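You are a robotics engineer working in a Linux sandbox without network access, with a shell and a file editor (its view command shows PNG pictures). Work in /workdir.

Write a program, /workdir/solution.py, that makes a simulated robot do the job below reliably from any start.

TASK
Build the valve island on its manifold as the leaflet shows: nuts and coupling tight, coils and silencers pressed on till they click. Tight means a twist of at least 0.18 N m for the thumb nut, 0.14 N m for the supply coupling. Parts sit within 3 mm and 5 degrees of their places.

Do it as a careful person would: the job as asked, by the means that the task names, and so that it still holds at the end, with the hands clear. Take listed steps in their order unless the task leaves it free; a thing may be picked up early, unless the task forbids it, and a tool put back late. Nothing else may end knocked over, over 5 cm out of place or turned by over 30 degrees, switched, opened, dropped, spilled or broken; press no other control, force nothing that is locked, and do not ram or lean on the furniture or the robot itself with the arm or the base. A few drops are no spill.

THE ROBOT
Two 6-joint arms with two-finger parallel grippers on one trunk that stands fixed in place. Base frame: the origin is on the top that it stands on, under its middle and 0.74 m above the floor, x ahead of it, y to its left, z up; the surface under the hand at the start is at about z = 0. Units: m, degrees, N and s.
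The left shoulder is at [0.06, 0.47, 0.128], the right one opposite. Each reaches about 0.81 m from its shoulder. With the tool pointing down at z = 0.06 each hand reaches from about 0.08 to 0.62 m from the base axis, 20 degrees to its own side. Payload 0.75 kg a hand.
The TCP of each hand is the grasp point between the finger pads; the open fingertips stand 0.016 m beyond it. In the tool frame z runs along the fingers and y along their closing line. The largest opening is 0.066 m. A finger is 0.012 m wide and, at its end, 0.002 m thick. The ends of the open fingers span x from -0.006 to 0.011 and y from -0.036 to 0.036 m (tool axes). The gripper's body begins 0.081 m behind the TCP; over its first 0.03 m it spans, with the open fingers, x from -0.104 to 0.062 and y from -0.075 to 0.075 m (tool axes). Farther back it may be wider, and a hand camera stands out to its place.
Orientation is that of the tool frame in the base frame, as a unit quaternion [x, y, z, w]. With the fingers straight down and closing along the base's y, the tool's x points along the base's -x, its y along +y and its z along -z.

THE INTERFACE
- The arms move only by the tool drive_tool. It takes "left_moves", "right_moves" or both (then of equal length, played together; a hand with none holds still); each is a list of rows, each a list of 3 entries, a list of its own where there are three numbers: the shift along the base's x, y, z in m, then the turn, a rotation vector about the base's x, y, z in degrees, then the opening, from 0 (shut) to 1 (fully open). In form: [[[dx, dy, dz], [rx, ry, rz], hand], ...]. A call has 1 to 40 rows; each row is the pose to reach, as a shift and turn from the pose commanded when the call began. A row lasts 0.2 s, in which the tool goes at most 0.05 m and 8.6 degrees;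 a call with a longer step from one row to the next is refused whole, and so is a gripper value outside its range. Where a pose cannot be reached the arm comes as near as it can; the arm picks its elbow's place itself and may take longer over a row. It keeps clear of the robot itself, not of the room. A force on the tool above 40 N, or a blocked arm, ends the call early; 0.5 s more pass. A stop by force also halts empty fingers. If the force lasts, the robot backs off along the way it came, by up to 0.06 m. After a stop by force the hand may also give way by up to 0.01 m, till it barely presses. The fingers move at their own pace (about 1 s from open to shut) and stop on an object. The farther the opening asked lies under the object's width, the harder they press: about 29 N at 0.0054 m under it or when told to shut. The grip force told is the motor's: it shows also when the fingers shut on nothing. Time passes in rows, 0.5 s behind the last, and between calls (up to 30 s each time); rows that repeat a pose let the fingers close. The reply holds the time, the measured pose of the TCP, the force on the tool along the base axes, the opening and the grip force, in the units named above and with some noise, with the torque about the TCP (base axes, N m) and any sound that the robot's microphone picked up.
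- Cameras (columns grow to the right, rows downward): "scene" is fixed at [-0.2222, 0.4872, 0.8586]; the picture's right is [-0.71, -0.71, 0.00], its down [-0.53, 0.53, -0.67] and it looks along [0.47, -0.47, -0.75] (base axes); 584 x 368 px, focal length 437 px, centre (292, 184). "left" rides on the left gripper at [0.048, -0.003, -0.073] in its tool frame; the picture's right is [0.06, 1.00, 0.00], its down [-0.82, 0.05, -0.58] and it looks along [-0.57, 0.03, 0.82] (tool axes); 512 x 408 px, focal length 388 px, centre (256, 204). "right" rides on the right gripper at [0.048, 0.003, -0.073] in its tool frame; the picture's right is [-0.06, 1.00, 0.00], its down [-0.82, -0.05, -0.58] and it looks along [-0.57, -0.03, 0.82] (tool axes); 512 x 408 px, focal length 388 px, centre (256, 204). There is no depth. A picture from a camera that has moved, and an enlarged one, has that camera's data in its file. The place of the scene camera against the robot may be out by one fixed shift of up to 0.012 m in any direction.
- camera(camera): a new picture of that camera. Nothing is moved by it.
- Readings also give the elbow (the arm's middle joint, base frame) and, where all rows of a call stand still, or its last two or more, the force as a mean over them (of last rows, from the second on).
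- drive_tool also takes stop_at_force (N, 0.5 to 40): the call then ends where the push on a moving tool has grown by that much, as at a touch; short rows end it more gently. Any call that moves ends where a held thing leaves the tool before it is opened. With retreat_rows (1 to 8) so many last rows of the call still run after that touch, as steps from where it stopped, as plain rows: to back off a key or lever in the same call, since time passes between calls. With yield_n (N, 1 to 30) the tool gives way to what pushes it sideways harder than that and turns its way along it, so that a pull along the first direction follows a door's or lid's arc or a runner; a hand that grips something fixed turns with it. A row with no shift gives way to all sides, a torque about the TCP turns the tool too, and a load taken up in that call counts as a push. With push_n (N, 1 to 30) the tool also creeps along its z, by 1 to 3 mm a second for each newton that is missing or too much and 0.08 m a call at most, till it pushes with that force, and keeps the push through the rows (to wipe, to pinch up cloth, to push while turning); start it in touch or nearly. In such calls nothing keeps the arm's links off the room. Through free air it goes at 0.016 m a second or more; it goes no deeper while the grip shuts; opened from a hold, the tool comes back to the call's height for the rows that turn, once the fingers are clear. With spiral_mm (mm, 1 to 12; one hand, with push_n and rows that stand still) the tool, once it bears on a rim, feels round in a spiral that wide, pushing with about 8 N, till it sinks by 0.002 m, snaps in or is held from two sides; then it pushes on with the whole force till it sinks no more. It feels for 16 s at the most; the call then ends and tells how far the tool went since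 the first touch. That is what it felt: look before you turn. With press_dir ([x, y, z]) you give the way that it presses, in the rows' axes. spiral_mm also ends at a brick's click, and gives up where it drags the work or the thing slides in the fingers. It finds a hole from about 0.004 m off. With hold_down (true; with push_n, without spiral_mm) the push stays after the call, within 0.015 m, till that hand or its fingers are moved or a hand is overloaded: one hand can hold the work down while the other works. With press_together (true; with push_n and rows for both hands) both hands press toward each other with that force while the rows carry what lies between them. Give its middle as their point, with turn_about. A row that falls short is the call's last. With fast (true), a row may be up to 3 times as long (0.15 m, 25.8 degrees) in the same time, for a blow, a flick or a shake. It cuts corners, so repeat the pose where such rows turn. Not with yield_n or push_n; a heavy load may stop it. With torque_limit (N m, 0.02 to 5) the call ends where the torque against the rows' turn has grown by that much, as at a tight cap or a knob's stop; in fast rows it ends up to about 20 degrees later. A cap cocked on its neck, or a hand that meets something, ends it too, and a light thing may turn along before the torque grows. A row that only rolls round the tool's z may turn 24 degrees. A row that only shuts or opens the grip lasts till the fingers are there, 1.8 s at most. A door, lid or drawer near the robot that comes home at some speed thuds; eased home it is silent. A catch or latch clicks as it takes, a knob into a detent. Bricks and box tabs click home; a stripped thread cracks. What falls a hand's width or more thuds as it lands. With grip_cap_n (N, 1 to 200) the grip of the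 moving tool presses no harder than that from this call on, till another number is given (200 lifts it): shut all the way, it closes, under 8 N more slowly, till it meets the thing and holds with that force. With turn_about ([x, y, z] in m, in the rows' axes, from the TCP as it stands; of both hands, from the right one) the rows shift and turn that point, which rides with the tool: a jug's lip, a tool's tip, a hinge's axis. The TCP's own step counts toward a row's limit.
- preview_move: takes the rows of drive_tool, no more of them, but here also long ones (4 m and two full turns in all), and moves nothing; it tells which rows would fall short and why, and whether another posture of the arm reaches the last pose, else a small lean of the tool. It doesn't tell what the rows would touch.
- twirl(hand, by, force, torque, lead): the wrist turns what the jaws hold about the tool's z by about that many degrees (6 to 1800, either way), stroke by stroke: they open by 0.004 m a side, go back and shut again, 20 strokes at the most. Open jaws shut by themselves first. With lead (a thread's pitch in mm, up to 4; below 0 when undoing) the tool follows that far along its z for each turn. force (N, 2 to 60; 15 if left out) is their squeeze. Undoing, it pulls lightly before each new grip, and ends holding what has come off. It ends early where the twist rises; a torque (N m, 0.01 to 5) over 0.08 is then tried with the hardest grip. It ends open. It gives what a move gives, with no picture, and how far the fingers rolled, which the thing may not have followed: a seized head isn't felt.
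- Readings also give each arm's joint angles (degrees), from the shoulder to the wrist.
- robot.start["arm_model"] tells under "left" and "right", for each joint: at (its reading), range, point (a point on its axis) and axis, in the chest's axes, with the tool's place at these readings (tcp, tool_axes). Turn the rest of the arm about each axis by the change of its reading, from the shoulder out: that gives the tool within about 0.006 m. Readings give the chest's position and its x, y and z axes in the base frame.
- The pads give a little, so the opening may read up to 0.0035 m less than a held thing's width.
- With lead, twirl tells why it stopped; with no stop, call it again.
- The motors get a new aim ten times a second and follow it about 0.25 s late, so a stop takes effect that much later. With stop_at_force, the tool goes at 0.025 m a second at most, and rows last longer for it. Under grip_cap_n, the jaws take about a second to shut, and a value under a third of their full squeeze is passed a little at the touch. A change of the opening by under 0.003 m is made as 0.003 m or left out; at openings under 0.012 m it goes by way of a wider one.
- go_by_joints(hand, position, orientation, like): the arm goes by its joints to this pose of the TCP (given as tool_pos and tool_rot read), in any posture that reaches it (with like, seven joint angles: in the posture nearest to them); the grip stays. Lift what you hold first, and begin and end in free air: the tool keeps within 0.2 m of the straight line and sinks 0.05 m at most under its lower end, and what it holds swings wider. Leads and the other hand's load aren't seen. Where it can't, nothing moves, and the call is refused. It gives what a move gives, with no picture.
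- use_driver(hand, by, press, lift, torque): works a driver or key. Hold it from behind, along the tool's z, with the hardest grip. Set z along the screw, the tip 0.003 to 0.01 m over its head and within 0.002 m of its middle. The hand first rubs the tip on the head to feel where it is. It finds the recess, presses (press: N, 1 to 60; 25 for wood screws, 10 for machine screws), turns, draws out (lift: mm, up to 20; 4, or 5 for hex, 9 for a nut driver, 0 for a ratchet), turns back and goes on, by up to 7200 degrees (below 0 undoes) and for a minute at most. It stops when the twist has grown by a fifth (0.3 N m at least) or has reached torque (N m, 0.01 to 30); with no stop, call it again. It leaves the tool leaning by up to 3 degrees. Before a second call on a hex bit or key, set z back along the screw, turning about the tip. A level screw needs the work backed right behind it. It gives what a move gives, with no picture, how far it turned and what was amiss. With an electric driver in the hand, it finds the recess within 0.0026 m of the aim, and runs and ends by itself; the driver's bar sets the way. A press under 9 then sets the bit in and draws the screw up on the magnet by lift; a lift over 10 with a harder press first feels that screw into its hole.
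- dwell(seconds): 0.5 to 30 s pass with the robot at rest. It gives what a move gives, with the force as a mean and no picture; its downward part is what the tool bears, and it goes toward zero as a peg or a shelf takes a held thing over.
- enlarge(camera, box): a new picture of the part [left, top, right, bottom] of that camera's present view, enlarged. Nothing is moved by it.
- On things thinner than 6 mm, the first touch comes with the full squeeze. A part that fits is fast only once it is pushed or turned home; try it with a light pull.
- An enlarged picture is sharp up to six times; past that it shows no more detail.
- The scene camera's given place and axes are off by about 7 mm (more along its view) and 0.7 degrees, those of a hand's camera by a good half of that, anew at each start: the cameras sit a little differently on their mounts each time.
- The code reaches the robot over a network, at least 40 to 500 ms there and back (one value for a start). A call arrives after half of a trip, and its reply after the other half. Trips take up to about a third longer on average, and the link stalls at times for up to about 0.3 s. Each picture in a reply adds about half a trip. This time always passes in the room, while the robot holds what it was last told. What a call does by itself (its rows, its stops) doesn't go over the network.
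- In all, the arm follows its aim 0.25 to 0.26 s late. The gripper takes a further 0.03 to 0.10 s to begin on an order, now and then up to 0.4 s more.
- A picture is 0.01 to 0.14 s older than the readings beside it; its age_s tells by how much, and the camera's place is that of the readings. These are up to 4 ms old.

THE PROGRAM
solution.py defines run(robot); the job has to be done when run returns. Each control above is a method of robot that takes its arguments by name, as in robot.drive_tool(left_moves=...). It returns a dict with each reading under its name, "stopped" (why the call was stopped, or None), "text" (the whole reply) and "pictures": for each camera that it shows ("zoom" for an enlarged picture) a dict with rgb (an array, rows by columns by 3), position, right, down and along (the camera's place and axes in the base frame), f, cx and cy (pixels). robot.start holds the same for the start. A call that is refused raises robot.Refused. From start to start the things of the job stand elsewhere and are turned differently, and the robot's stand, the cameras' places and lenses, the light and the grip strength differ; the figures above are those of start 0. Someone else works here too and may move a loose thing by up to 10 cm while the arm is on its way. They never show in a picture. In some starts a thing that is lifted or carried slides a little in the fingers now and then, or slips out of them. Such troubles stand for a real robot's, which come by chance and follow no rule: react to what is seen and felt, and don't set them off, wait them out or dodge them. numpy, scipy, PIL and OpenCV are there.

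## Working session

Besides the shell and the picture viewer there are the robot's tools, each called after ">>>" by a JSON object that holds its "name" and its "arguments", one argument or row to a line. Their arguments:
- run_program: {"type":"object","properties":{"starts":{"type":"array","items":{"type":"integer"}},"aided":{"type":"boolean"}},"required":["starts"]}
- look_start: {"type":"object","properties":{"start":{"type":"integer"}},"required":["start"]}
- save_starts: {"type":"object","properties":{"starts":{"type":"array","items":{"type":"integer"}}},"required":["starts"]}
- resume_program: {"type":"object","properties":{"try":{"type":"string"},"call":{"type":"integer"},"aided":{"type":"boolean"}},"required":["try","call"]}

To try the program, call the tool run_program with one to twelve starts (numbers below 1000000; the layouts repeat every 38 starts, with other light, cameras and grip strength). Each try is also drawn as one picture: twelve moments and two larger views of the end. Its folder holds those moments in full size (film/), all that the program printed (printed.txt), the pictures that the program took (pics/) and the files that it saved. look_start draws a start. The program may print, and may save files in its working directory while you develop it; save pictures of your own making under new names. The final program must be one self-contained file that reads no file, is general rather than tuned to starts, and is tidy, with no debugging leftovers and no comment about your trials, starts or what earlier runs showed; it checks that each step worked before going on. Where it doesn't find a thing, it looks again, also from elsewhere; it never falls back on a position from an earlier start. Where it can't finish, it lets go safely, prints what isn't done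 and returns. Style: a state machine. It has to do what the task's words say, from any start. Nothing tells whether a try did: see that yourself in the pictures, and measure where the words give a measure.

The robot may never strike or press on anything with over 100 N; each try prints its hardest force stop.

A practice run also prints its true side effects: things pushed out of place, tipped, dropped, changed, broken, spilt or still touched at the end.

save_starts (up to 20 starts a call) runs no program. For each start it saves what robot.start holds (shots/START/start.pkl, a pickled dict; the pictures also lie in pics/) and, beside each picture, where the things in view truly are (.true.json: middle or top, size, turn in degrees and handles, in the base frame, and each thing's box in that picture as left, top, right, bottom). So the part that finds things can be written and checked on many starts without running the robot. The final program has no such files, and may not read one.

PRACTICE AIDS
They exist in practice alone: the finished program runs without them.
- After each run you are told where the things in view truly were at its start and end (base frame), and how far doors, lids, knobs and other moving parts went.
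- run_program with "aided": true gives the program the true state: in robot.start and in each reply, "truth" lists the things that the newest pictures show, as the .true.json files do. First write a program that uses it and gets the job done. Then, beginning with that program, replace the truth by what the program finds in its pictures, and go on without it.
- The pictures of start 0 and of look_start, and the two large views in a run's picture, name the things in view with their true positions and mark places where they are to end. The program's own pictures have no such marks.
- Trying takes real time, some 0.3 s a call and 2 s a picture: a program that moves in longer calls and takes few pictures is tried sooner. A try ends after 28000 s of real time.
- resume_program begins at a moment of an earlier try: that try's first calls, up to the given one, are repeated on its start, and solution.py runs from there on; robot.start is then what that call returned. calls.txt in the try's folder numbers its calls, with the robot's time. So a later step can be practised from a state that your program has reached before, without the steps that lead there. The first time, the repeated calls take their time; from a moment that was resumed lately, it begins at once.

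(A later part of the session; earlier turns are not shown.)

>>> {"name": "run_program", "arguments": {
  "starts": [0,6],
  "aided": true
}}

```text
start 0: the program ran to its end; ended at 817 s after 314 calls; force stops 1, the hardest at 43 N; side effects: none; picture: runs/020_start0/film.png
truly, at the start (base frame, m): silver air valve middle [0.202, 0.279, 0.03], turned 173.0 degrees; red air valve middle [0.282, 0.197, 0.03], turned 130.0 degrees; silver air valve middle [0.132, -0.086, 0.03], turned -121.0 degrees; blanking block middle [0.432, 0.22, 0.015], turned -137.0 degrees; clamp bar middle [0.301, 0.395, 0.005], turned -156.0 degrees; thumb nut middle [0.458, 0.155, 0.008], turned -27.0 degrees; thumb nut middle [0.423, 0.052, 0.008], turned -139.0 degrees; solenoid coil middle [0.404, -0.064, 0.014], turned -114.0 degrees; solenoid coil middle [0.443, -0.256, 0.014], turned -73.0 degrees; solenoid coil middle [0.387, -0.316, 0.014], turned -163.0 degrees; exhaust silencer middle [0.431, -0.395, 0.009], turned -20.0 degrees; exhaust silencer middle [0.235, -0.524, 0.009], turned -95.0 degrees; supply coupling middle [0.185, -0.179, 0.012], turned -45.0 degrees; leaflet middle [0.593, -0.107, 0.133], turned -86.0 degrees
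truly, at the end (base frame, m): silver air valve middle [0.295, -0.127, 0.074], turned -90.0 degrees; red air valve middle [0.295, -0.051, 0.074], turned -91.0 degrees; silver air valve middle [0.295, -0.013, 0.074], turned -89.0 degrees; blanking block middle [0.295, -0.089, 0.059], turned -90.0 degrees; clamp bar middle [0.221, -0.054, 0.005], turned -92.0 degrees; thumb nut middle [0.304, 0.013, 0.057], turned -19.0 degrees; thumb nut middle [0.212, -0.17, 0.014], turned -174.0 degrees; solenoid coil middle [0.313, -0.127, 0.092], turned -90.0 degrees; solenoid coil middle [0.312, -0.051, 0.092], turned -89.0 degrees; solenoid coil middle [0.456, 0.062, 0.012], turned -114.0 degrees; exhaust silencer middle [0.431, -0.395, 0.009], turned -20.0 degrees; exhaust silencer middle [0.235, -0.524, 0.009], turned -95.0 degrees; supply coupling middle [0.189, -0.214, 0.011], turned 78.0 degrees
Traceback (most recent call last):
  File "solution.py", line 1824, in run
    try: _run(r)
         ~~~~^^^
  File "solution.py", line 1745, in run
    aided_check(eyes,move)
    ~~~~~~~~~~~^^^^^^^^^^^
  File "solution.py", line 1720, in aided_check
    if not eyes.check_part(move.arm,part,move.arm.joints_for(part.T@part.kind.grips[move.grip])):
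           ~~~~~~~~~~~~~~~^^^^^^^^^^^^^^^^^^^^^^^^^^^^^^^^^^^^^^^^^^^^^^^^^^^^^^^^^^^^^^^^^^^^^^
  File "solution.py", line 1519, in check_part
    view = self.look_at(arm, point, 260 if part.kind is BAR else 160, near)
  File "solution.py", line 1409, in look_at
    self.travel(arm, vantages(arm, point, distance, relief, arm.q if near is None else near, **options), relief)
    ~~~~~~~~~~~^^^^^^^^^^^^^^^^^^^^^^^^^^^^^^^^^^^^^^^^^^^^^^^^^^^^^^^^^^^^^^^^^^^^^^^^^^^^^^^^^^^^^^^^^^^^^^^^^
  File "solution.py", line 1399, in travel
    raise Trouble(f"no clear way for the {arm.name} arm")
<run_path>.Trouble: no clear way for the left arm

start 6: the program ran to its end; ended at 1135 s after 307 calls; force stops 0; side effects: vi nut0 on the floor; picture: runs/020_start6/film.png
truly, at the start (base frame, m): silver air valve middle [0.163, 0.124, 0.03], turned -180.0 degrees; red air valve middle [0.134, 0.224, 0.03], turned -25.0 degrees; silver air valve middle [0.11, 0.047, 0.03], turned -17.0 degrees; blanking block middle [0.303, 0.269, 0.015], turned 30.0 degrees; clamp bar middle [0.335, 0.466, 0.005], turned 108.0 degrees; thumb nut middle [0.389, 0.305, 0.008], turned -7.0 degrees; thumb nut middle [0.398, 0.136, 0.008], turned 0.0 degrees; solenoid coil middle [0.325, -0.2, 0.014], turned -112.0 degrees; solenoid coil middle [0.359, -0.255, 0.014], turned -67.0 degrees; solenoid coil middle [0.38, -0.022, 0.014], turned -148.0 degrees; exhaust silencer middle [0.078, -0.327, 0.009], turned -16.0 degrees; exhaust silencer middle [0.385, -0.16, 0.009], turned -2.0 degrees; supply coupling middle [0.159, -0.142, 0.012], turned 55.0 degrees; leaflet middle [0.57, -0.01, 0.133], turned -81.0 degrees
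truly, at the end (base frame, m): silver air valve middle [0.245, 0.087, 0.074], turned -90.0 degrees; red air valve middle [0.245, 0.049, 0.074], turned -90.0 degrees; silver air valve middle [0.245, -0.027, 0.074], turned -90.0 degrees; blanking block middle [0.245, 0.011, 0.059], turned -90.0 degrees; clamp bar middle [0.144, 0.105, 0.032], turned 2.0 degrees; thumb nut middle [0.227, -0.068, 0.083], turned -114.0 degrees; solenoid coil middle [0.262, -0.027, 0.092], turned -90.0 degrees; solenoid coil middle [0.263, 0.049, 0.092], turned -90.0 degrees; solenoid coil middle [0.262, 0.087, 0.092], turned -90.0 degrees; exhaust silencer middle [0.078, -0.327, 0.009], turned -16.0 degrees
Traceback (most recent call last):
  File "solution.py", line 1824, in run
    try: _run(r)
         ~~~~^^^
  File "solution.py", line 1745, in run
    aided_check(eyes,move)
    ~~~~~~~~~~~^^^^^^^^^^^
  File "solution.py", line 1720, in aided_check
    if not eyes.check_part(move.arm,part,move.arm.joints_for(part.T@part.kind.grips[move.grip])):
           ~~~~~~~~~~~~~~~^^^^^^^^^^^^^^^^^^^^^^^^^^^^^^^^^^^^^^^^^^^^^^^^^^^^^^^^^^^^^^^^^^^^^^
  File "solution.py", line 1519, in check_part
    view = self.look_at(arm, point, 260 if part.kind is BAR else 160, near)
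  File "solution.py", line 1409, in look_at
    self.travel(arm, vantages(arm, point, distance, relief, arm.q if near is None else near, **options), relief)
    ~~~~~~~~~~~^^^^^^^^^^^^^^^^^^^^^^^^^^^^^^^^^^^^^^^^^^^^^^^^^^^^^^^^^^^^^^^^^^^^^^^^^^^^^^^^^^^^^^^^^^^^^^^^^
  File "solution.py", line 1399, in travel
    raise Trouble(f"no clear way for the {arm.name} arm")
<run_path>.Trouble: no clear way for the left arm
```

```bash
cd /workdir; grep -v "sighting\|SNAP" runs/020_start6/notes.txt | awk '$1>=125' | cut -c1-260 | head -150
```

```text
125 held 0.66 161.97 [1.88 -0.23 -0.44 -0.44 0.19 0.21]
125 island 0.82 57.53 [-0.36 0.21 -0.59 0.18 0.06 0.32]
125 error [0.70 1.24 29.68 -0.27 0.14 0.36]
127 held 0.68 166.79 [0.02 -0.02 -0.10 -0.01 0.06 -0.03]
127 island 0.80 126.98 [-0.14 0.05 -0.37 -0.21 0.26 -0.23]
127 error [0.52 -1.55 11.21 -0.21 0.03 -0.04]
128 nudged [-0.28 0.48 11.44 0.27 0.51 -0.07]
129 sunk 4 [-0.39 0.20 6.03 0.26 0.54 0.02] [1.70 4.10 5.40] None None
130 sunk -4 [0.18 0.01 -0.50 0.30 0.59 -0.03] [0.00 -3.40 2.20] None None
131 released 57.80 [-1.71 0.73 -0.50 0.51 1.05 -0.01]
135    TRUE silver air valve [245.00 87.00 74.00] -90.00 0
135    TRUE silver air valve [245.00 -27.00 74.00] -90.00 0
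135 MOVE clamp bar left 6 1.40 False [230.39 31.83 66.00]
139 check clamp bar ((clamp bar 289)) 0.88 2.01 [5.75 3.56 0.00 0.00 0.00 1.08]
139    TRUE clamp bar [335.00 466.00 5.00] 108.00 0
139 MOVE clamp bar left 6 1.40 False [230.39 31.83 66.00]
141 at grasp [-0.84 0.73 0.29 0.02 0.09 -0.02] None
142 gripped 15.10 16 28.50 [-0.46 1.01 0.14 -0.02 0.21 -0.23]
143 lifted 15.10 None
145 held 0.45 61.31 [-1.65 0.07 0.35 -0.01 -0.63 0.04]
145 island 0.84 97.61 [0.61 0.68 2.84 0.58 -0.08 0.01]
145 error [-1.23 1.55 47.22 0.55 -0.46 0.31]
147 held 0.45 61.92 [1.15 0.10 0.64 -0.06 -0.74 0.22]
147 island 0.82 116.96 [0.22 -0.18 0.20 0.15 0.11 0.24]
147 error [1.55 -3.51 22.59 -0.11 -0.96 0.60]
148 error [1.20 1.67 23.41 0.09 -0.01 -0.28]
149 nudged [0.20 -0.21 23.58 -0.45 0.26 0.04]
150 sunk 16.00 [-0.33 -0.21 17.54 -0.45 0.31 0.04] [1.90 -3.10 -0.80] None None
151 sunk -4 [-2.66 -0.25 5.10 -0.71 1.19 -0.03] [-0.10 -0.50 6.10] None None
152 released 20.30 [-3.29 -0.45 4.65 -0.75 1.34 -0.02]
156    TRUE clamp bar [228.00 77.00 85.00] 89.00 7
156 MOVE thumb nut 1 left 0 0.00 False [228.59 129.81 76.00]
158 check thumb nut ((thumb nut 61) (silencer 30) (coil 1)) 0.77 2.02 [-2.35 5.04 0.00 0.00 0.00 2.40]
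158    TRUE thumb nut [389.00 305.00 8.00] -7.00 0
158    TRUE thumb nut [398.00 136.00 8.00] 0.00 0
158 MOVE thumb nut 1 left 0 0.00 False [228.59 129.81 76.00]
160 at grasp [1.12 0.25 0.82 0.22 0.29 -0.56] None
161 gripped 24.90 25.60 28.80 [0.90 0.37 0.70 0.19 0.22 -0.60]
162 lifted 24.90 None
164 held 0.69 50.70 [-0.03 -3.09 -3.28 -3.67 -0.01 0.13]
164 island 0.63 232.22 [-0.45 0.83 1.34 -0.40 0.40 -0.10]
164 error [-0.97 -2.56 32.57 -4.20 0.33 -0.19]
166 held 0.71 52.83 [-0.13 0.56 0.57 1.11 0.29 0.11]
166 island 0.67 242.54 [0.18 -0.21 0.35 0.19 0.04 0.08]
166 error [1.17 -0.07 17.49 0.79 0.10 0.00]
167 error [0.71 -0.16 17.28 -0.27 -0.39 0.08]
168 sunk 6.00 [1.16 -1.44 4.11 -0.25 -0.26 0.24] [-0.70 2.70 1.90] None None
169 sunk 1.00 [2.25 -2.48 0.74 -0.30 -0.39 0.46] [1.10 -2.80 10.10] None None
170 twirl [1.21 -0.22 -5.16 -0.57 -1.90 51.01] the grip shut on nothing clock: 452.7 | left_tool_pos: [0.2231, 0.1218, 0.0887] | left_tool_rot: [0.363, 0.932, 0.015, 0.017] | left_force: [-0.2, -0.1, 1.8] | left_mean force: [0.31, -0.54, 0.89] | left_torque: [
171 twirl [3.84 1.09 -6.21 -0.61 -3.27 97.15] it turns too hard, or the strokes slip, at about 0.25 N m clock: 509.4 | left_tool_pos: [0.225, 0.1205, 0.0876] | left_tool_rot: [-0.031, 0.999, 0.005, 0.018] | left_force: [-0.2, 0.2, 0.0] | left_mean force: [-0.2
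172 twirl [-1.12 -1.35 -7.32 -0.50 0.90 -2.05] it turns too hard, or the strokes slip, at about 0.24 N m clock: 544.8 | left_tool_pos: [0.2242, 0.122, 0.0865] | left_tool_rot: [0.741, 0.671, 0.016, 0.005] | left_force: [0.6, -0.9, -0.2] | left_mean force: [-0.
176 MOVE thumb nut 2 left 196 3.00 True [120.00 -40.00 0.00]
178 check thumb nut ((thumb nut 60) (silencer 33) (supply coupling 5)) 0.75 2.27 [2.00 6.35 0.00 0.00 0.00 3.16]
178    TRUE thumb nut [398.00 136.00 8.00] 0.00 0
178 MOVE thumb nut 2 left 196 3.00 True [120.00 -40.00 0.00]
181 at grasp [0.08 -1.11 -1.39 0.06 -0.09 0.02] None
182 gripped 24.90 25.60 28.50 [0.03 -0.81 -1.58 -0.04 -0.13 -0.02]
183 lifted 24.90 None
185 held 0.57 40.67 [-3.18 0.18 -4.28 0.34 1.24 0.12]
187 sunk -5 [0.29 -1.25 -5.39 -0.16 -0.07 -0.09] [-0.50 4.70 -2.60] None None
188 released 29.80 [0.35 -0.64 -5.18 -0.00 -0.09 -0.03]
190 MOVE thumb nut 2 right 168 0.00 False [232.19 -66.15 76.00]
193 check thumb nut ((thumb nut 52) (silencer 27) (coil -1)) 0.68 -0.72 [5.53 0.77 0.00 -0.00 -0.00 -121.50]
193    TRUE thumb nut [113.00 -35.00 8.00] 116.00 0
193 MOVE thumb nut 2 right 56 1.00 False [232.19 -66.15 76.00]
195 at grasp [-1.53 1.11 1.96 -0.05 -0.04 0.39] None
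196 at grasp [1.08 -1.13 -1.84 0.20 0.04 -0.06] None
197 gripped 24.90 25.60 29.10 [0.86 -0.94 -1.91 0.15 -0.01 -0.11]
198 lifted 24.90 None
200 held 0.59 45.50 [1.57 -2.72 -3.30 -3.47 -3.04 -0.32]
200 island 0.58 192.28 [-0.17 0.19 -0.66 -0.12 -0.32 0.16]
200 error [0.53 -3.94 29.05 -3.38 -3.37 -0.25]
202 held 0.55 42.18 [-0.21 0.00 0.01 0.42 0.62 -0.25]
202 island 0.50 134.99 [-0.01 0.13 -0.28 -0.15 0.06 -0.15]
202 error [-0.72 1.77 12.55 0.43 0.63 -0.17]
203 nudged [1.48 -1.54 12.70 -0.42 0.48 -0.16]
204 nudged [-0.31 0.04 12.92 0.03 0.93 -0.45]
205 sunk 6.00 [0.75 -0.32 5.77 0.04 0.83 -0.34] [0.00 0.80 -1.70] None None
206 sunk 1.00 [0.73 -0.32 4.08 0.02 0.92 -0.29] [-0.20 -0.80 3.20] None None
207 twirl [-3.46 4.51 5.07 -7.10 8.78 -156.83] None clock: 709.0 | left_tool_pos: [0.3265, 0.5208, 0.3386] | left_tool_rot: [0.953, -0.047, 0.292, -0.07] | left_force: [-0.1, 0.4, 0.3] | left_mean force: [-0.04, -0.16, 0.21] | left_torque: [-0.01, -0.02, -0.03
208 twirl [-2.72 3.62 5.05 -6.69 8.69 -159.56] None clock: 775.0 | left_tool_pos: [0.3264, 0.5208, 0.3387] | left_tool_rot: [0.953, -0.047, 0.292, -0.07] | left_force: [0.0, -0.8, 0.1] | left_mean force: [0.22, -0.13, 0.05] | left_torque: [-0.03, 0.02, -0.03] 
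209 twirl [6.94 -3.78 6.91 -1.31 0.51 -23.85] the grip shut on nothing clock: 845.8 | left_tool_pos: [0.3264, 0.5208, 0.3387] | left_tool_rot: [0.953, -0.047, 0.292, -0.07] | left_force: [0.2, -0.1, 0.1] | left_mean force: [0.09, 0.0, 0.21] | left_torque: [0.0
213    TRUE thumb nut [227.00 -68.00 83.00] -114.00 0
213 MOVE coil on station 1 left 31 1.02 False [258.34 89.35 78.00]
216 check coil ((coil 91) (blanking block 55) (red valve 19)) 0.77 0.06 [-7.80 -1.83 0.00 0.00 0.00 0.93]
216    TRUE solenoid coil [325.00 -200.00 14.00] -112.00 0
216    TRUE solenoid coil [359.00 -255.00 14.00] -67.00 0
216    TRUE solenoid coil [380.00 -22.00 14.00] -148.00 0
216 MOVE coil on station 1 left 31 1.01 False [258.34 89.35 78.00]
218 at grasp [0.70 1.30 3.66 0.12 0.22 -0.14] None
219 at grasp [1.92 -0.73 -0.30 0.16 0.13 -0.14] None
220 gripped 22.90 24 29.00 [1.72 -0.55 -0.70 0.21 0.07 -0.10]
221 lifted 22.90 None
223 held 0.68 77.30 [-0.24 0.80 0.34 -0.30 0.94 0.40]
223 island 0.79 146.64 [0.25 -0.59 -0.04 -0.11 -0.45 -0.03]
223 error [-0.18 -0.38 47.65 -0.18 1.07 0.69]
225 held 0.71 81.37 [0.07 0.07 -0.12 0.03 -0.08 0.35]
225 island 0.73 146.46 [-0.08 -0.05 -0.16 0.05 -0.15 -0.04]
225 error [0.29 1.94 30.73 0.19 -0.56 0.36]
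226 nudged [-0.56 -1.12 30.70 -0.29 -0.12 -0.17]
227 nudged [1.28 -0.34 31.15 -0.06 -0.62 -0.13]
228 nudged [-0.85 -0.31 30.80 -0.19 -0.16 0.15]
229 sunk 22.00 [-0.93 0.28 23.89 0.09 -0.31 0.14] [0.80 0.10 -1.80] None None
230 sunk -4 [0.17 1.28 1.24 0.90 -0.88 0.19] [0.30 -0.10 5.60] None None
231 sunk -12 [0.78 1.72 -0.26 1.62 -1.71 -0.10] [-4.40 3.80 14.50] None None
231 72, 0.4059] | left joints allow a turn about the tool's z of: [250.0, -100.0] | chest position: [0.0001, -0.0001, 0.1279] | chest axes: [[1.0, 0.0, 0.0001], [0.0, 1.0, 0.0], [-0.0001, 0.0, 1.0]] | heard: snap
232 sunk -22 [1.33 3.09 -3.20 2.86 -3.03 -0.54] [-7.20 9.30 19.50] None None
232  -0.4472, 0.4059] | left joints allow a turn about the tool's z of: [250.0, -90.0] | chest position: [0.0001, -0.0001, 0.1279] | chest axes: [[1.0, 0.0, 0.0002], [0.0, 1.0, 0.0001], [-0.0002, -0.0001, 1.0]]
233 sunk -32 [2.07 5.69 -8.71 4.51 -4.67 -0.99] [-7.30 11.00 23.10] None None
233  -0.4472, 0.4059] | left joints allow a turn about the tool's z of: [250.0, -90.0] | chest position: [0.0001, -0.0001, 0.1279] | chest axes: [[1.0, 0.0, 0.0002], [0.0, 1.0, 0.0001], [-0.0002, -0.0001, 1.0]]
234 sunk -3 [0.46 5.19 -4.21 4.58 -4.44 -0.93] [-1.60 1.70 -3.90] None None
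235 released 28.30 [0.47 6.23 -3.60 4.85 -4.48 -0.88]
239    TRUE solenoid coil [262.00 87.00 92.00] -90.00 0
239 MOVE coil on station 2 right 28 3.70 True [125.63 -36.75 0.00]
242 check coil ((coil 80) (silencer 21) (supply coupling 18)) 0.74 0.49 [-1.65 7.62 0.00 0.00 0.00 1.38]
242    TRUE solenoid coil [325.00 -200.00 14.00] -112.00 0
242    TRUE solenoid coil [359.00 -255.00 14.00] -67.00 0
242    TRUE solenoid coil [262.00 87.00 92.00] -90.00 0
242 MOVE coil on station 2 right 28 3.70 True [125.63 -36.75 0.00]
244 at grasp [-0.31 -0.37 -0.40 0.10 0.03 0.19] None
245 gripped 22.90 24 28.50 [-0.34 -0.48 -0.39 0.14 0.03 0.14]
246 lifted 22.90 None
248 held 0.74 89.40 [0.04 0.39 0.15 -0.34 -0.06 -0.28]
250 sunk -5 [0.17 0.18 -1.16 -0.17 -0.01 -0.27] [0.20 3.90 3.90] None None
251 released 28.10 [0.09 0.07 -1.16 -0.22 0.03 -0.31]
253 MOVE coil on station 2 left 0 0.70 False [259.03 51.36 78.00]
257 check coil ((coil 106) (blanking block 56) (red valve 18)) 0.84 -1.61 [-1.49 -0.78 0.00 0.00 0.00 0.43]
257    TRUE solenoid coil [325.00 -200.00 14.00] -112.00 0
257    TRUE solenoid coil [116.00 -40.00 14.00] 119.00 0
257    TRUE solenoid coil [262.00 87.00 92.00] -90.00 0
257 MOVE coil on station 2 left 0 0.70 False [259.03 51.36 78.00]
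259 at grasp [-0.94 -1.38 -2.16 0.35 -0.05 0.30] None
260 at grasp [1.34 1.05 1.40 -0.15 0.06 -0.17] None
261 gripped 22.90 24 29.00 [1.28 1.20 0.83 -0.23 0.03 -0.18]
262 lifted 22.90 None
264 held 0.68 113.04 [-0.22 -1.53 -0.83 -0.18 0.31 0.27]
264 island 0.61 214.66 [-0.60 0.19 -1.93 -0.37 -0.42 -0.12]
264 error [-1.91 0.67 46.16 -0.73 0.55 -0.04]
266 held 0.69 114.62 [-0.04 -0.03 -0.00 -0.03 0.05 -0.12]
266 island 0.62 205.78 [-0.08 0.16 -0.15 -0.01 0.10 -0.02]
266 error [0.39 -1.34 29.21 0.01 0.10 0.09]
267 nudged [-0.55 -0.71 29.48 0.39 0.20 -0.31]
268 nudged [-0.62 0.28 29.75 0.60 0.20 0.10]
269 sunk 22.00 [0.78 0.67 23.16 0.60 -0.03 0.12] [0.60 -2.80 -0.70] None None
270 sunk -4 [0.42 0.45 0.71 0.67 -0.25 0.08] [0.60 -1.50 5.70] None None
271 sunk -12 [-0.59 0.13 -0.80 0.98 -0.81 0.13] [-2.90 3.00 14.10] None None
271 444, 0.4061] | left joints allow a turn about the tool's z of: [60.0, -290.0] | chest position: [0.0001, -0.0001, 0.1279] | chest axes: [[1.0, 0.0, 0.0001], [0.0, 1.0, 0.0], [-0.0001, 0.0, 1.0]] | heard: snap
272 sunk -22 [-0.14 0.52 -1.31 1.82 -2.36 0.22] [-3.20 5.20 20.20] None None
272 -0.0652, -0.444, 0.4061] | left joints allow a turn about the tool's z of: [60.0, -290.0] | chest position: [0.0001, -0.0001, 0.1279] | chest axes: [[1.0, 0.0, 0.0002], [0.0, 1.0, 0.0], [-0.0002, 0.0, 1.0]]
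273 sunk -32 [0.38 2.35 -7.87 2.94 -4.20 0.25] [-6.60 14.20 18.30] None None
```

```bash
cd /workdir; ls; wc -l src/*.py dev/*.py; cat build.sh; ls runs
```

```text
build.sh
dev
pics
runs
shots
solution.py
src
start0
    83 src/a_geom.py
   160 src/b_shape.py
   177 src/c_fit.py
    74 src/d_chain.py
   158 src/e_arm.py
   140 src/f_things.py
    49 src/f_zkinds.py
    85 src/g_calib.py
    98 src/h_map.py
   114 src/i_parts.py
   137 src/j_plan.py
    89 src/k_scene.py
   168 src/l_look.py
    54 src/m_moves.py
   113 src/n_hand.py
    37 dev/aid.py
    56 dev/ba.py
    23 dev/e1.py
    32 dev/e10.py
    18 dev/e11.py
    20 dev/e12.py
    34 dev/e13.py
    15 dev/e2.py
    25 dev/e3.py
    27 dev/e4.py
    23 dev/e5.py
    19 dev/e6.py
    26 dev/e7.py
    16 dev/e8.py
    18 dev/e9.py
     9 dev/fingers0.py
    21 dev/hand0.py
    22 dev/hv.py
    23 dev/kin0.py
     9 dev/lg.py
    12 dev/mm.py
    28 dev/models0.py
    52 dev/models1.py
    18 dev/mont.py
    66 dev/off.py
    14 dev/pp.py
    56 dev/shim.py
     2 dev/stats.py
    12 dev/t1.py
    34 dev/t10.py
    31 dev/t11.py
     6 dev/t12.py
    37 dev/t13.py
    20 dev/t14.py
    34 dev/t15.py
    20 dev/t16.py
    28 dev/t17.py
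    13 dev/t18.py
    19 dev/t19.py
    21 dev/t2.py
    15 dev/t20.py
    48 dev/t21.py
    10 dev/t3.py
    27 dev/t4.py
    12 dev/t5.py
    30 dev/t6.py
    28 dev/t7.py
     9 dev/t8.py
    29 dev/t9.py
    37 dev/util.py
    48 dev/x0.py
  2988 total
#!/bin/bash
# usage: build.sh [experiment file] [snapshot.pkl] -> development build
cd /workdir
{ cat $(ls src/*.py) $1
  if [ -n "$2" ]; then python3 -c "
import base64,zlib;print('import base64,zlib,pickle\nSNAP=pickle.loads(zlib.decompress(base64.b64decode(%r)))'%base64.b64encode(zlib.compress(open('$2','rb').read())))"; else echo "SNAP=None"; fi
  cat dev/shim.py; } > solution.py
python3 -c "import ast;ast.parse(open('solution.py').read())"
002_start1
004_start17
005_start0
005_start1
005_start10
005_start11
005_start2
005_start3
005_start38
005_start39
005_start4
005_start5
005_start7
005_start9
006_start0
007_start0
007_start38
008_start0
009_start3
009_start5
010_start3
011_start3
012_start0
013_start0
014_start0
014_start6
015_start0
015_start38
016_start0
017_start12
017_start13
017_start14
017_start15
017_start6
017_start8
018_start0
018_start12
018_start14
018_start6
019_start12
020_start0
020_start6
```

```bash
cd /workdir; cat src/a_geom.py src/b_shape.py src/c_fit.py
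```

```text
from functools import lru_cache

import cv2
import numpy as np
from scipy.ndimage import maximum_filter, median_filter
from scipy.optimize import least_squares
from scipy.spatial.transform import Rotation

# ---------------------------------------------------------------------------------------------
# Poses: 4 x 4 matrices. All lengths are in mm, all angles in degrees.
# ---------------------------------------------------------------------------------------------

X, Y, Z = np.eye(3)
RAD = np.pi / 180


def pose(place=(0, 0, 0), turn=(0, 0, 0)):
    """A pose from a place and a rotation vector (or a rotation matrix)."""
    T = np.eye(4)
    turn = np.asarray(turn, float)
    T[:3, :3] = turn if turn.ndim == 2 else cv2.Rodrigues(turn * RAD)[0]
    T[:3, 3] = place
    return T


def shift(x=0.0, y=0.0, z=0.0):
    return pose((x, y, z))


def spin(axis, angle):
    return pose(turn=np.asarray(axis) * angle)


def inv(T):
    return pose(-T[:3, :3].T @ T[:3, 3], T[:3, :3].T)


def apply(T, points):
    """Points moved by a pose, or by each of an array of poses."""
    offset = T[:3, 3] if T.ndim == 2 else T[..., None, :3, 3]
    return np.asarray(points, float) @ np.swapaxes(T[..., :3, :3], -1, -2) + offset


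def turn_of(T):
    return Rotation.from_matrix(T[:3, :3]).as_rotvec(degrees=True)


def twist_of(T):
    return np.r_[T[:3, 3], turn_of(T)]


def from_twist(v):
    return pose(v[:3], v[3:6])


def heading(T, axis=0):
    return np.degrees(np.arctan2(T[1, axis], T[0, axis]))


def wrap(angle, period=360):
    return (angle + period / 2) % period - period / 2


def ramp(value, zero, one):
    return np.clip((value - zero) / (one - zero), 0, 1)


def norm(v):
    return float(np.linalg.norm(v))


def unit(v):
    return v / (np.linalg.norm(v, axis=-1, keepdims=True) + 1e-12)


def angle_between(a, b):
    return float(np.degrees(np.arccos(np.clip(unit(a) @ unit(b), -1, 1))))


def adjoint(T):
    """Turns a twist in T's own frame into the same motion's twist in the outer frame."""
    R = T[:3, :3]
    return np.block([[R, np.cross(T[:3, 3], R.T).T * RAD], [np.zeros((3, 3)), R]])


# ---------------------------------------------------------------------------------------------
# Shapes: points along the edges of a thing, and convex hulls that hide what is behind them.
# ---------------------------------------------------------------------------------------------

# A surface's look: weights of R, G and B that are higher on it than beside it; and whether
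# that sign can be trusted (mirroring metal may be lighter or darker than what is around it).
LOOKS = {
    "black": (-0.33, -0.34, -0.33, 1),
    "white": (0.33, 0.34, 0.33, 1),
    "brass": (0.25, 0.0, -0.95, 1),
    "amber": (0.7, 0.0, -0.7, 1),
    "bore": (-0.7, -0.3, 0.0, 1),
    "blue": (-0.8, -0.2, 0.5, 1),
    "red": (0.6, -0.8, 0.0, 1),
    "metal": (0.33, 0.34, 0.33, 0),
}


def circle(radius, sides=32, phase=0.0):
    a = np.arange(sides) * 2 * np.pi / sides + phase * RAD
    return radius * np.c_[np.cos(a), np.sin(a)]


def rounded(x0, x1, y0, y1, radius=0.0):
    """Outline of a rectangle, counter-clockwise, with rounded corners."""
    corners = [(x1 - radius, y1 - radius), (x0 + radius, y1 - radius),
               (x0 + radius, y0 + radius), (x1 - radius, y0 + radius)]
    if not radius:
        return np.array(corners, float)
    a = np.linspace(0, np.pi / 2, 6)
    return np.vstack([c + radius * np.c_[np.cos(a + k * np.pi / 2), np.sin(a + k * np.pi / 2)]
                      for k, c in enumerate(corners)])


class Shape:
    """Edge points, each with its tangent, its two faces' normals, its outward way and its look."""

    FIELDS = ("point", "tangent", "face_a", "face_b", "out", "look", "length", "rim", "crease")

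    def __init__(self, spacing=1.0):
        self.spacing = spacing
        self.rows = []
        self.spots = []
        self.hulls = []

    def edge(self, p, q, face_a, face_b, out, look, rim, crease):
        if rim or crease:
            count = self.pieces(norm(q - p))
            for s in (np.arange(count) + 0.5) / count:
                self.rows.append((p + s * (q - p), unit(q - p), face_a, face_b, out, LOOKS[look],
                                  norm(q - p) / count, rim, crease))

    def pieces(self, length):
        return max(1, round(length / self.spacing))

    def loft(self, rings, look, at=np.eye(4), rim=1.0, crease=0.3, foot=1.0):
        """A solid through rings of (outline, height). The weights tell how well its edges show:
        rim against the background, crease between two of its faces, foot for its lowest ring."""
        V = np.array([apply(at, np.c_[outline, np.full(len(outline), z)]) for outline, z in rings])
        nxt = np.roll(V, -1, axis=1)
        up = at[:3, 2]
        N = unit(np.cross(nxt[1:] - V[:-1], V[1:] - nxt[:-1]))
        caps = np.broadcast_to(up, (1,) + N.shape[1:])
        bands = np.concatenate([-caps, N, caps])
        for k in range(len(V)):
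            for i in range(V.shape[1]):
                pairs = [(V[k, i], nxt[k, i], bands[k, i], bands[k + 1, i], foot if k == 0 else 1)]
                if k < len(N):
                    pairs.append((V[k, i], V[k + 1, i], N[k, i - 1], N[k, i], 1))
                for p, q, a, b, weight in pairs:
                    self.edge(p, q, a, b, unit(a + b), look, rim * weight, crease * weight * (a @ b < 0.87))
        for k in range(len(N)):
            if rings[k + 1][1] > rings[k][1]:
                normals = np.vstack([N[k], -up, up])
                self.hull(normals, np.vstack([V[k], V[k + 1]]))
        layers = np.concatenate([V[:1].mean(1, keepdims=True) + 0 * V[:1], V, V[-1:].mean(1, keepdims=True) + 0 * V[:1]])
        for low, high, normals in zip(layers, layers[1:], bands):
            for a, b, c, d, normal in zip(low, np.roll(low, -1, 0), high, np.roll(high, -1, 0), normals):
                self.face(a, b, c, d, normal, look)
        return self

    def face(self, a, b, c, d, normal, look):
        """Spots on the face between the edges a-b and c-d, each with the area it stands for."""
        across, along = (int(max(norm(p), norm(q)) / (5 * self.spacing)) + 1 for p, q in ((b - a, d - c), (c - a, d - b)))
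        for s in (np.arange(across) + 0.5) / across:
            for t in (np.arange(along) + 0.5) / along:
                low, high = a + s * (b - a), c + s * (d - c)
                area = norm(np.cross((1 - t) * (b - a) + t * (d - c), high - low)) / (across * along)
                self.spots.append((*(low + t * (high - low)), *normal, area, list(LOOKS).index(look)))

    def hull(self, normals, corners):
        middle = (corners.max(0) + corners.min(0)) / 2
        self.hulls.append((normals, (corners @ normals.T).max(0), middle,
                           np.linalg.norm(corners - middle, axis=1).max(), corners))

    def prism(self, outline, z0, z1, look, **options):
        return self.loft([(outline, z0), (outline, z1)], look, **options)

    def lathe(self, profile, look, sides=24, **options):
        return self.loft([(circle(r, sides), z) for r, z in profile], look, **options)

    def patch(self, outline, z, look, at=np.eye(4), weight=1.0):
        """A hole or mark on a face that looks along z."""
        V = apply(at, np.c_[outline, np.full(len(outline), z)])
        up = at[:3, 2]
        for p, q in zip(V, np.roll(V, -1, axis=0)):
            self.edge(p, q, up, up, unit(np.cross(q - p, up)), look, 0, weight)
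        return self

    def band(self, outline, z, look, at=np.eye(4), weight=1.0):
        """The line round a solid below which it has this look."""
        V = apply(at, np.c_[outline, np.full(len(outline), z)])
        up = at[:3, 2]
        for p, q in zip(V, np.roll(V, -1, axis=0)):
            side = unit(np.cross(q - p, up))
            self.edge(p, q, side, side, up, look, 0, weight)
        return self

    def done(self):
        for name, column in zip(self.FIELDS, zip(*self.rows)):
            setattr(self, name, np.array(column, float))
        self.corners = np.vstack([h[4] for h in self.hulls])
        self.middle = (self.corners.max(0) + self.corners.min(0)) / 2
        self.radius = np.linalg.norm(self.corners - self.middle, axis=1).max()
        self.spots = np.array(self.spots)
        points = np.vstack([self.corners, self.point, self.spots[:, :3]])
        self.probes = points[np.unique(np.round(points / (3 * self.spacing)), axis=0, return_index=True)[1]]
        return self

    def hides(self, eye, points, margin):
        """Which points (in the shape's frame) the shape, grown by margin, hides from the eye."""
        hidden = np.zeros(len(points), bool)
        rays = points - eye
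        ways = unit(rays)
        for normals, offsets, middle, radius, _ in self.hulls:
            to = middle - eye
            near = np.flatnonzero((to @ to - (ways @ to) ** 2 < (radius + abs(margin)) ** 2) & ~hidden)
            if len(near):
                rate = rays[near] @ normals.T
                rate[np.abs(rate) < 1e-9] = 1e-9
                t = (offsets + margin - normals @ eye) / rate
                enter = np.where(rate < 0, t, 0).max(1)
                leave = np.where(rate > 0, t, 1).min(1)
                hidden[near] = np.maximum(enter, 0) < np.minimum(leave, 1)
        return hidden


def joined(pieces):
    """One shape out of (shape, pose) pieces."""
    whole = Shape()
    for shape, T in pieces:
        R = T[:3, :3].T
        whole.rows += zip(apply(T, shape.point), shape.tangent @ R, shape.face_a @ R, shape.face_b @ R, shape.out @ R,
                          shape.look, shape.length, shape.rim, shape.crease)
        whole.spots += list(np.c_[apply(T, shape.spots[:, :3]), shape.spots[:, 3:6] @ R, shape.spots[:, 6:]])
        for normals, _, _, _, corners in shape.hulls:
            whole.hull(normals @ R, apply(T, corners))
    return whole.done()


# ---------------------------------------------------------------------------------------------
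# Pictures, and fitting a shape's pose to the edges in them.
# ---------------------------------------------------------------------------------------------

class View:
    """A picture with its camera's pose (x right, y down, z along) in some frame."""

    def __init__(self, picture, camera):
        self.rgb = np.asarray(picture["rgb"])
        self.f = float(picture["f"])
        self.centre = np.array([picture["cx"], picture["cy"]], float) - 0.5
        self.size = np.array(self.rgb.shape[1::-1])
        self.camera = camera
        level = np.percentile(self.rgb[::4, ::4].mean(2), 70)
        self.gain = 120 / np.clip(level, 60, 160)
        self.blurs = {}

    def blurred(self, sigma):
        if sigma not in self.blurs:
            self.blurs[sigma] = cv2.GaussianBlur(self.rgb.astype(np.float32) * self.gain, (0, 0), sigma)
        return self.blurs[sigma]

    def project(self, points):
        """Pixels and depths of points."""
        c = apply(inv(self.camera), points)
        depth = c[..., 2]
        return self.centre + self.f * c[..., :2] / np.maximum(depth, 1)[..., None], depth

    def inside(self, pixels, border=0):
        return np.all((pixels >= border) & (pixels <= self.size - 1 - border), axis=-1)

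    def rays(self, pixels):
        d = (np.asarray(pixels, float) - self.centre) / self.f
        return np.concatenate([d, np.ones_like(d[..., :1])], -1) @ self.camera[:3, :3].T

    def on_level(self, pixels, z):
        """Where the rays through these pixels meet the level z."""
        d = self.rays(pixels)
        eye = self.camera[:3, 3]
        return eye + d * ((z - eye[2]) / np.minimum(d[..., 2], -1e-3))[..., None]

    def sample(self, pixels, sigma):
        flat = pixels.astype(np.float32).reshape(len(pixels), -1, 2)
        values = cv2.remap(self.blurred(sigma), flat, None, cv2.INTER_LINEAR, borderMode=cv2.BORDER_REPLICATE)
        return values.reshape(pixels.shape[:-1] + (3,))


class Contour:
    """The edge points of a shape at a pose that a view should show."""

    def __init__(self, shape, T, view, blockers=(), most=700):
        eye = apply(inv(T), view.camera[:3, 3])
        to_eye = unit(eye - shape.point)
        a, b = (np.einsum("ij,ij->i", to_eye, n) for n in (shape.face_a, shape.face_b))
        is_rim = (a > 0) != (b > 0)
        weight = np.where(is_rim, shape.rim, shape.crease * (np.minimum(a, b) > 0.1))
        index = np.flatnonzero(weight > 0)
        pixels, depth = view.project(apply(T, shape.point[index]))
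        index = index[view.inside(pixels, 3) & (depth > 20)]
        index = index[~shape.hides(eye, shape.point[index], -0.12)]
        for other, other_pose, margin in blockers:
            back = inv(other_pose)
            index = index[~other.hides(apply(back, view.camera[:3, 3]), apply(back @ T, shape.point[index]), margin)]
        thinning = max(1.0, len(index) / most)
        index = index[(np.arange(0, len(index) - 0.5, thinning)).astype(int)]
        self.index, self.view = index, view
        self.point = shape.point[index]
        self.pixels, depth = view.project(apply(T, self.point))
        along = (view.project(apply(T, self.point + 0.1 * shape.tangent[index]))[0] - self.pixels) / 0.1
        out = view.project(apply(T, self.point + 0.1 * shape.out[index]))[0] - self.pixels
        self.along = unit(along)
        self.normal = self.along[:, ::-1] * [1, -1]
        self.normal *= np.where(np.einsum("ij,ij->i", self.normal, out) < 0, -1, 1)[:, None]
        self.scale = view.f / depth
        # How many independent pieces of edge each point stands for.
        self.weight = weight[index] * np.minimum(shape.length[index] * thinning * np.linalg.norm(along, axis=1) / 5, 1.5)
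        self.look = shape.look[index].copy()
        plain = ~is_rim[index] & (np.einsum("ij,ij->i", shape.face_a[index], shape.face_b[index]) < 0.99)
        self.look[plain] = LOOKS["metal"]

    def response(self, pixels, sigma):
        """How much like its edge the picture is (0 to 1) at pixels, an array (point, place, 2)."""
        step = self.normal[:, None] * sigma
        drop = self.view.sample(pixels - step, sigma) - self.view.sample(pixels + step, sigma)
        value = np.einsum("ijk,ik->ij", drop, self.look[:, :3])
        value = np.where(self.look[:, 3:] > 0, np.maximum(value, 0), np.abs(value))
        return value / (value + 14)

    def peaks(self, reach, count=3):
        """The strongest edges within reach (mm) along each normal: offsets (pixels) and strengths."""
        span = float(np.clip(reach * np.median(self.scale), 2.5, 60))
        sigma = 1.0 if span < 12 else 1.6 if span < 30 else 2.5
        s = np.arange(-span - sigma, span + 1.01 * sigma, sigma / 2)
        line = self.pixels[:, None] + s[:, None] * self.normal[:, None]
        r = self.response(line, sigma)
        raw = r / (1 - r)
        left, mid, right = raw[:, :-2], raw[:, 1:-1], raw[:, 2:]
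        strength = np.where((mid > left) & (mid >= right), r[:, 1:-1], 0)
        fine = (right - left) / (2 * np.maximum(2 * mid - left - right, 1e-6))
        offsets = s[1:-1] + np.clip(fine, -0.5, 0.5) * sigma / 2
        best = np.argsort(-strength, axis=1)[:, :count]
        return np.take_along_axis(offsets, best, 1), np.take_along_axis(strength, best, 1)

    def jacobian(self, T):
        """Pixels along the normals for a twist of the shape in its own frame."""
        to_camera = inv(self.view.camera) @ T
        c = apply(to_camera, self.point)
        across = np.einsum("ij,ij->i", self.normal, c[:, :2]) / c[:, 2]
        g = (np.c_[self.normal, -across] * (self.view.f / c[:, 2:])) @ to_camera[:3, :3]
        return np.c_[g, np.cross(self.point, g) * RAD]

    def moved(self, T):
        return np.einsum("ij,ij->i", self.view.project(apply(T, self.point))[0] - self.pixels, self.normal)


def match(offsets, strengths, at, width):
    """Each point's likely edge and how sure that is, when it now lies at `at` along its normal."""
    gap = offsets - at[:, None]
    w = strengths ** 2 * np.exp(-0.5 * (gap / width[:, None]) ** 2)
    total = w.sum(1)
    return (w * gap).sum(1) / (total + 1e-9), total / (total + 0.06)


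class Fit:
    """A fitted pose, its information matrix (for twists in its own frame) and the share of its
    edges that the pictures bear out."""

    def __init__(self, T, information, quality, amount):
        self.T, self.information, self.quality, self.amount = T, information, quality, amount


def belief(spread):
    """The information matrix for these standard deviations of a twist."""
    return np.diag(1 / np.asarray(spread, float) ** 2)


def fit(shape, T, views, prior, blockers=(), reaches=(2.5, 1.2, 0.6), start=None):
    """Moves the shape onto the edges in the views. T is expected, with the information `prior`."""
    expected = T
    T = T if start is None else start
    result = Fit(T, np.zeros((6, 6)), 0.0, 0.0)
    for reach in reaches:
        contours = [c for c in (Contour(shape, T, view, blockers) for view in views) if len(c.index) > 3]
        if not contours:
            break
        edges = [c.peaks(reach) for c in contours]
        for narrowing in (0.6, 0.45, 0.33, 0.25, 0.25):
            H, g, found, total = np.zeros((6, 6)), np.zeros(6), 0.0, 0.0
            for c, (offsets, strengths) in zip(contours, edges):
                width = np.maximum(narrowing * reach * c.scale, 0.8)
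                gap, sure = match(offsets, strengths, c.moved(T), width)
                J = c.jacobian(T)
                w = c.weight * sure / (1 + (0.12 * c.scale) ** 2)
                H += (J.T * w) @ J
                g += (J.T * w) @ gap
                found += c.weight @ sure
                total += c.weight.sum()
            T = T @ from_twist(np.linalg.solve(H + prior, g + prior @ twist_of(inv(T) @ expected)))
        result = Fit(T, H, found / total, found)
    return result


def search(shape, T, view, blockers, span, step):
    """Slides the shape across the view, keeping its height: the best pose, and how well it shows."""
    c = Contour(shape, T, view, blockers, most=200)
    if len(c.index) < 10:
        return T, 0.0
    scale = np.median(c.scale)
    offsets = np.arange(-span, span + step / 2, step) * scale
    shifts = np.array(np.meshgrid(offsets, offsets)).reshape(2, -1).T
    response = c.response(c.pixels[:, None] + shifts, max(1.0, round(1.2 * step * scale) / 2))
    scores = (c.weight * np.where(c.look[:, 3] > 0, 1, 0.5)) @ (response - 0.2)
    middle = apply(T, c.point.mean(0))
    place = view.on_level(view.project(middle)[0] + shifts[np.argmax(scores)], middle[2])
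    return pose(place - middle) @ T, scores.max()
```

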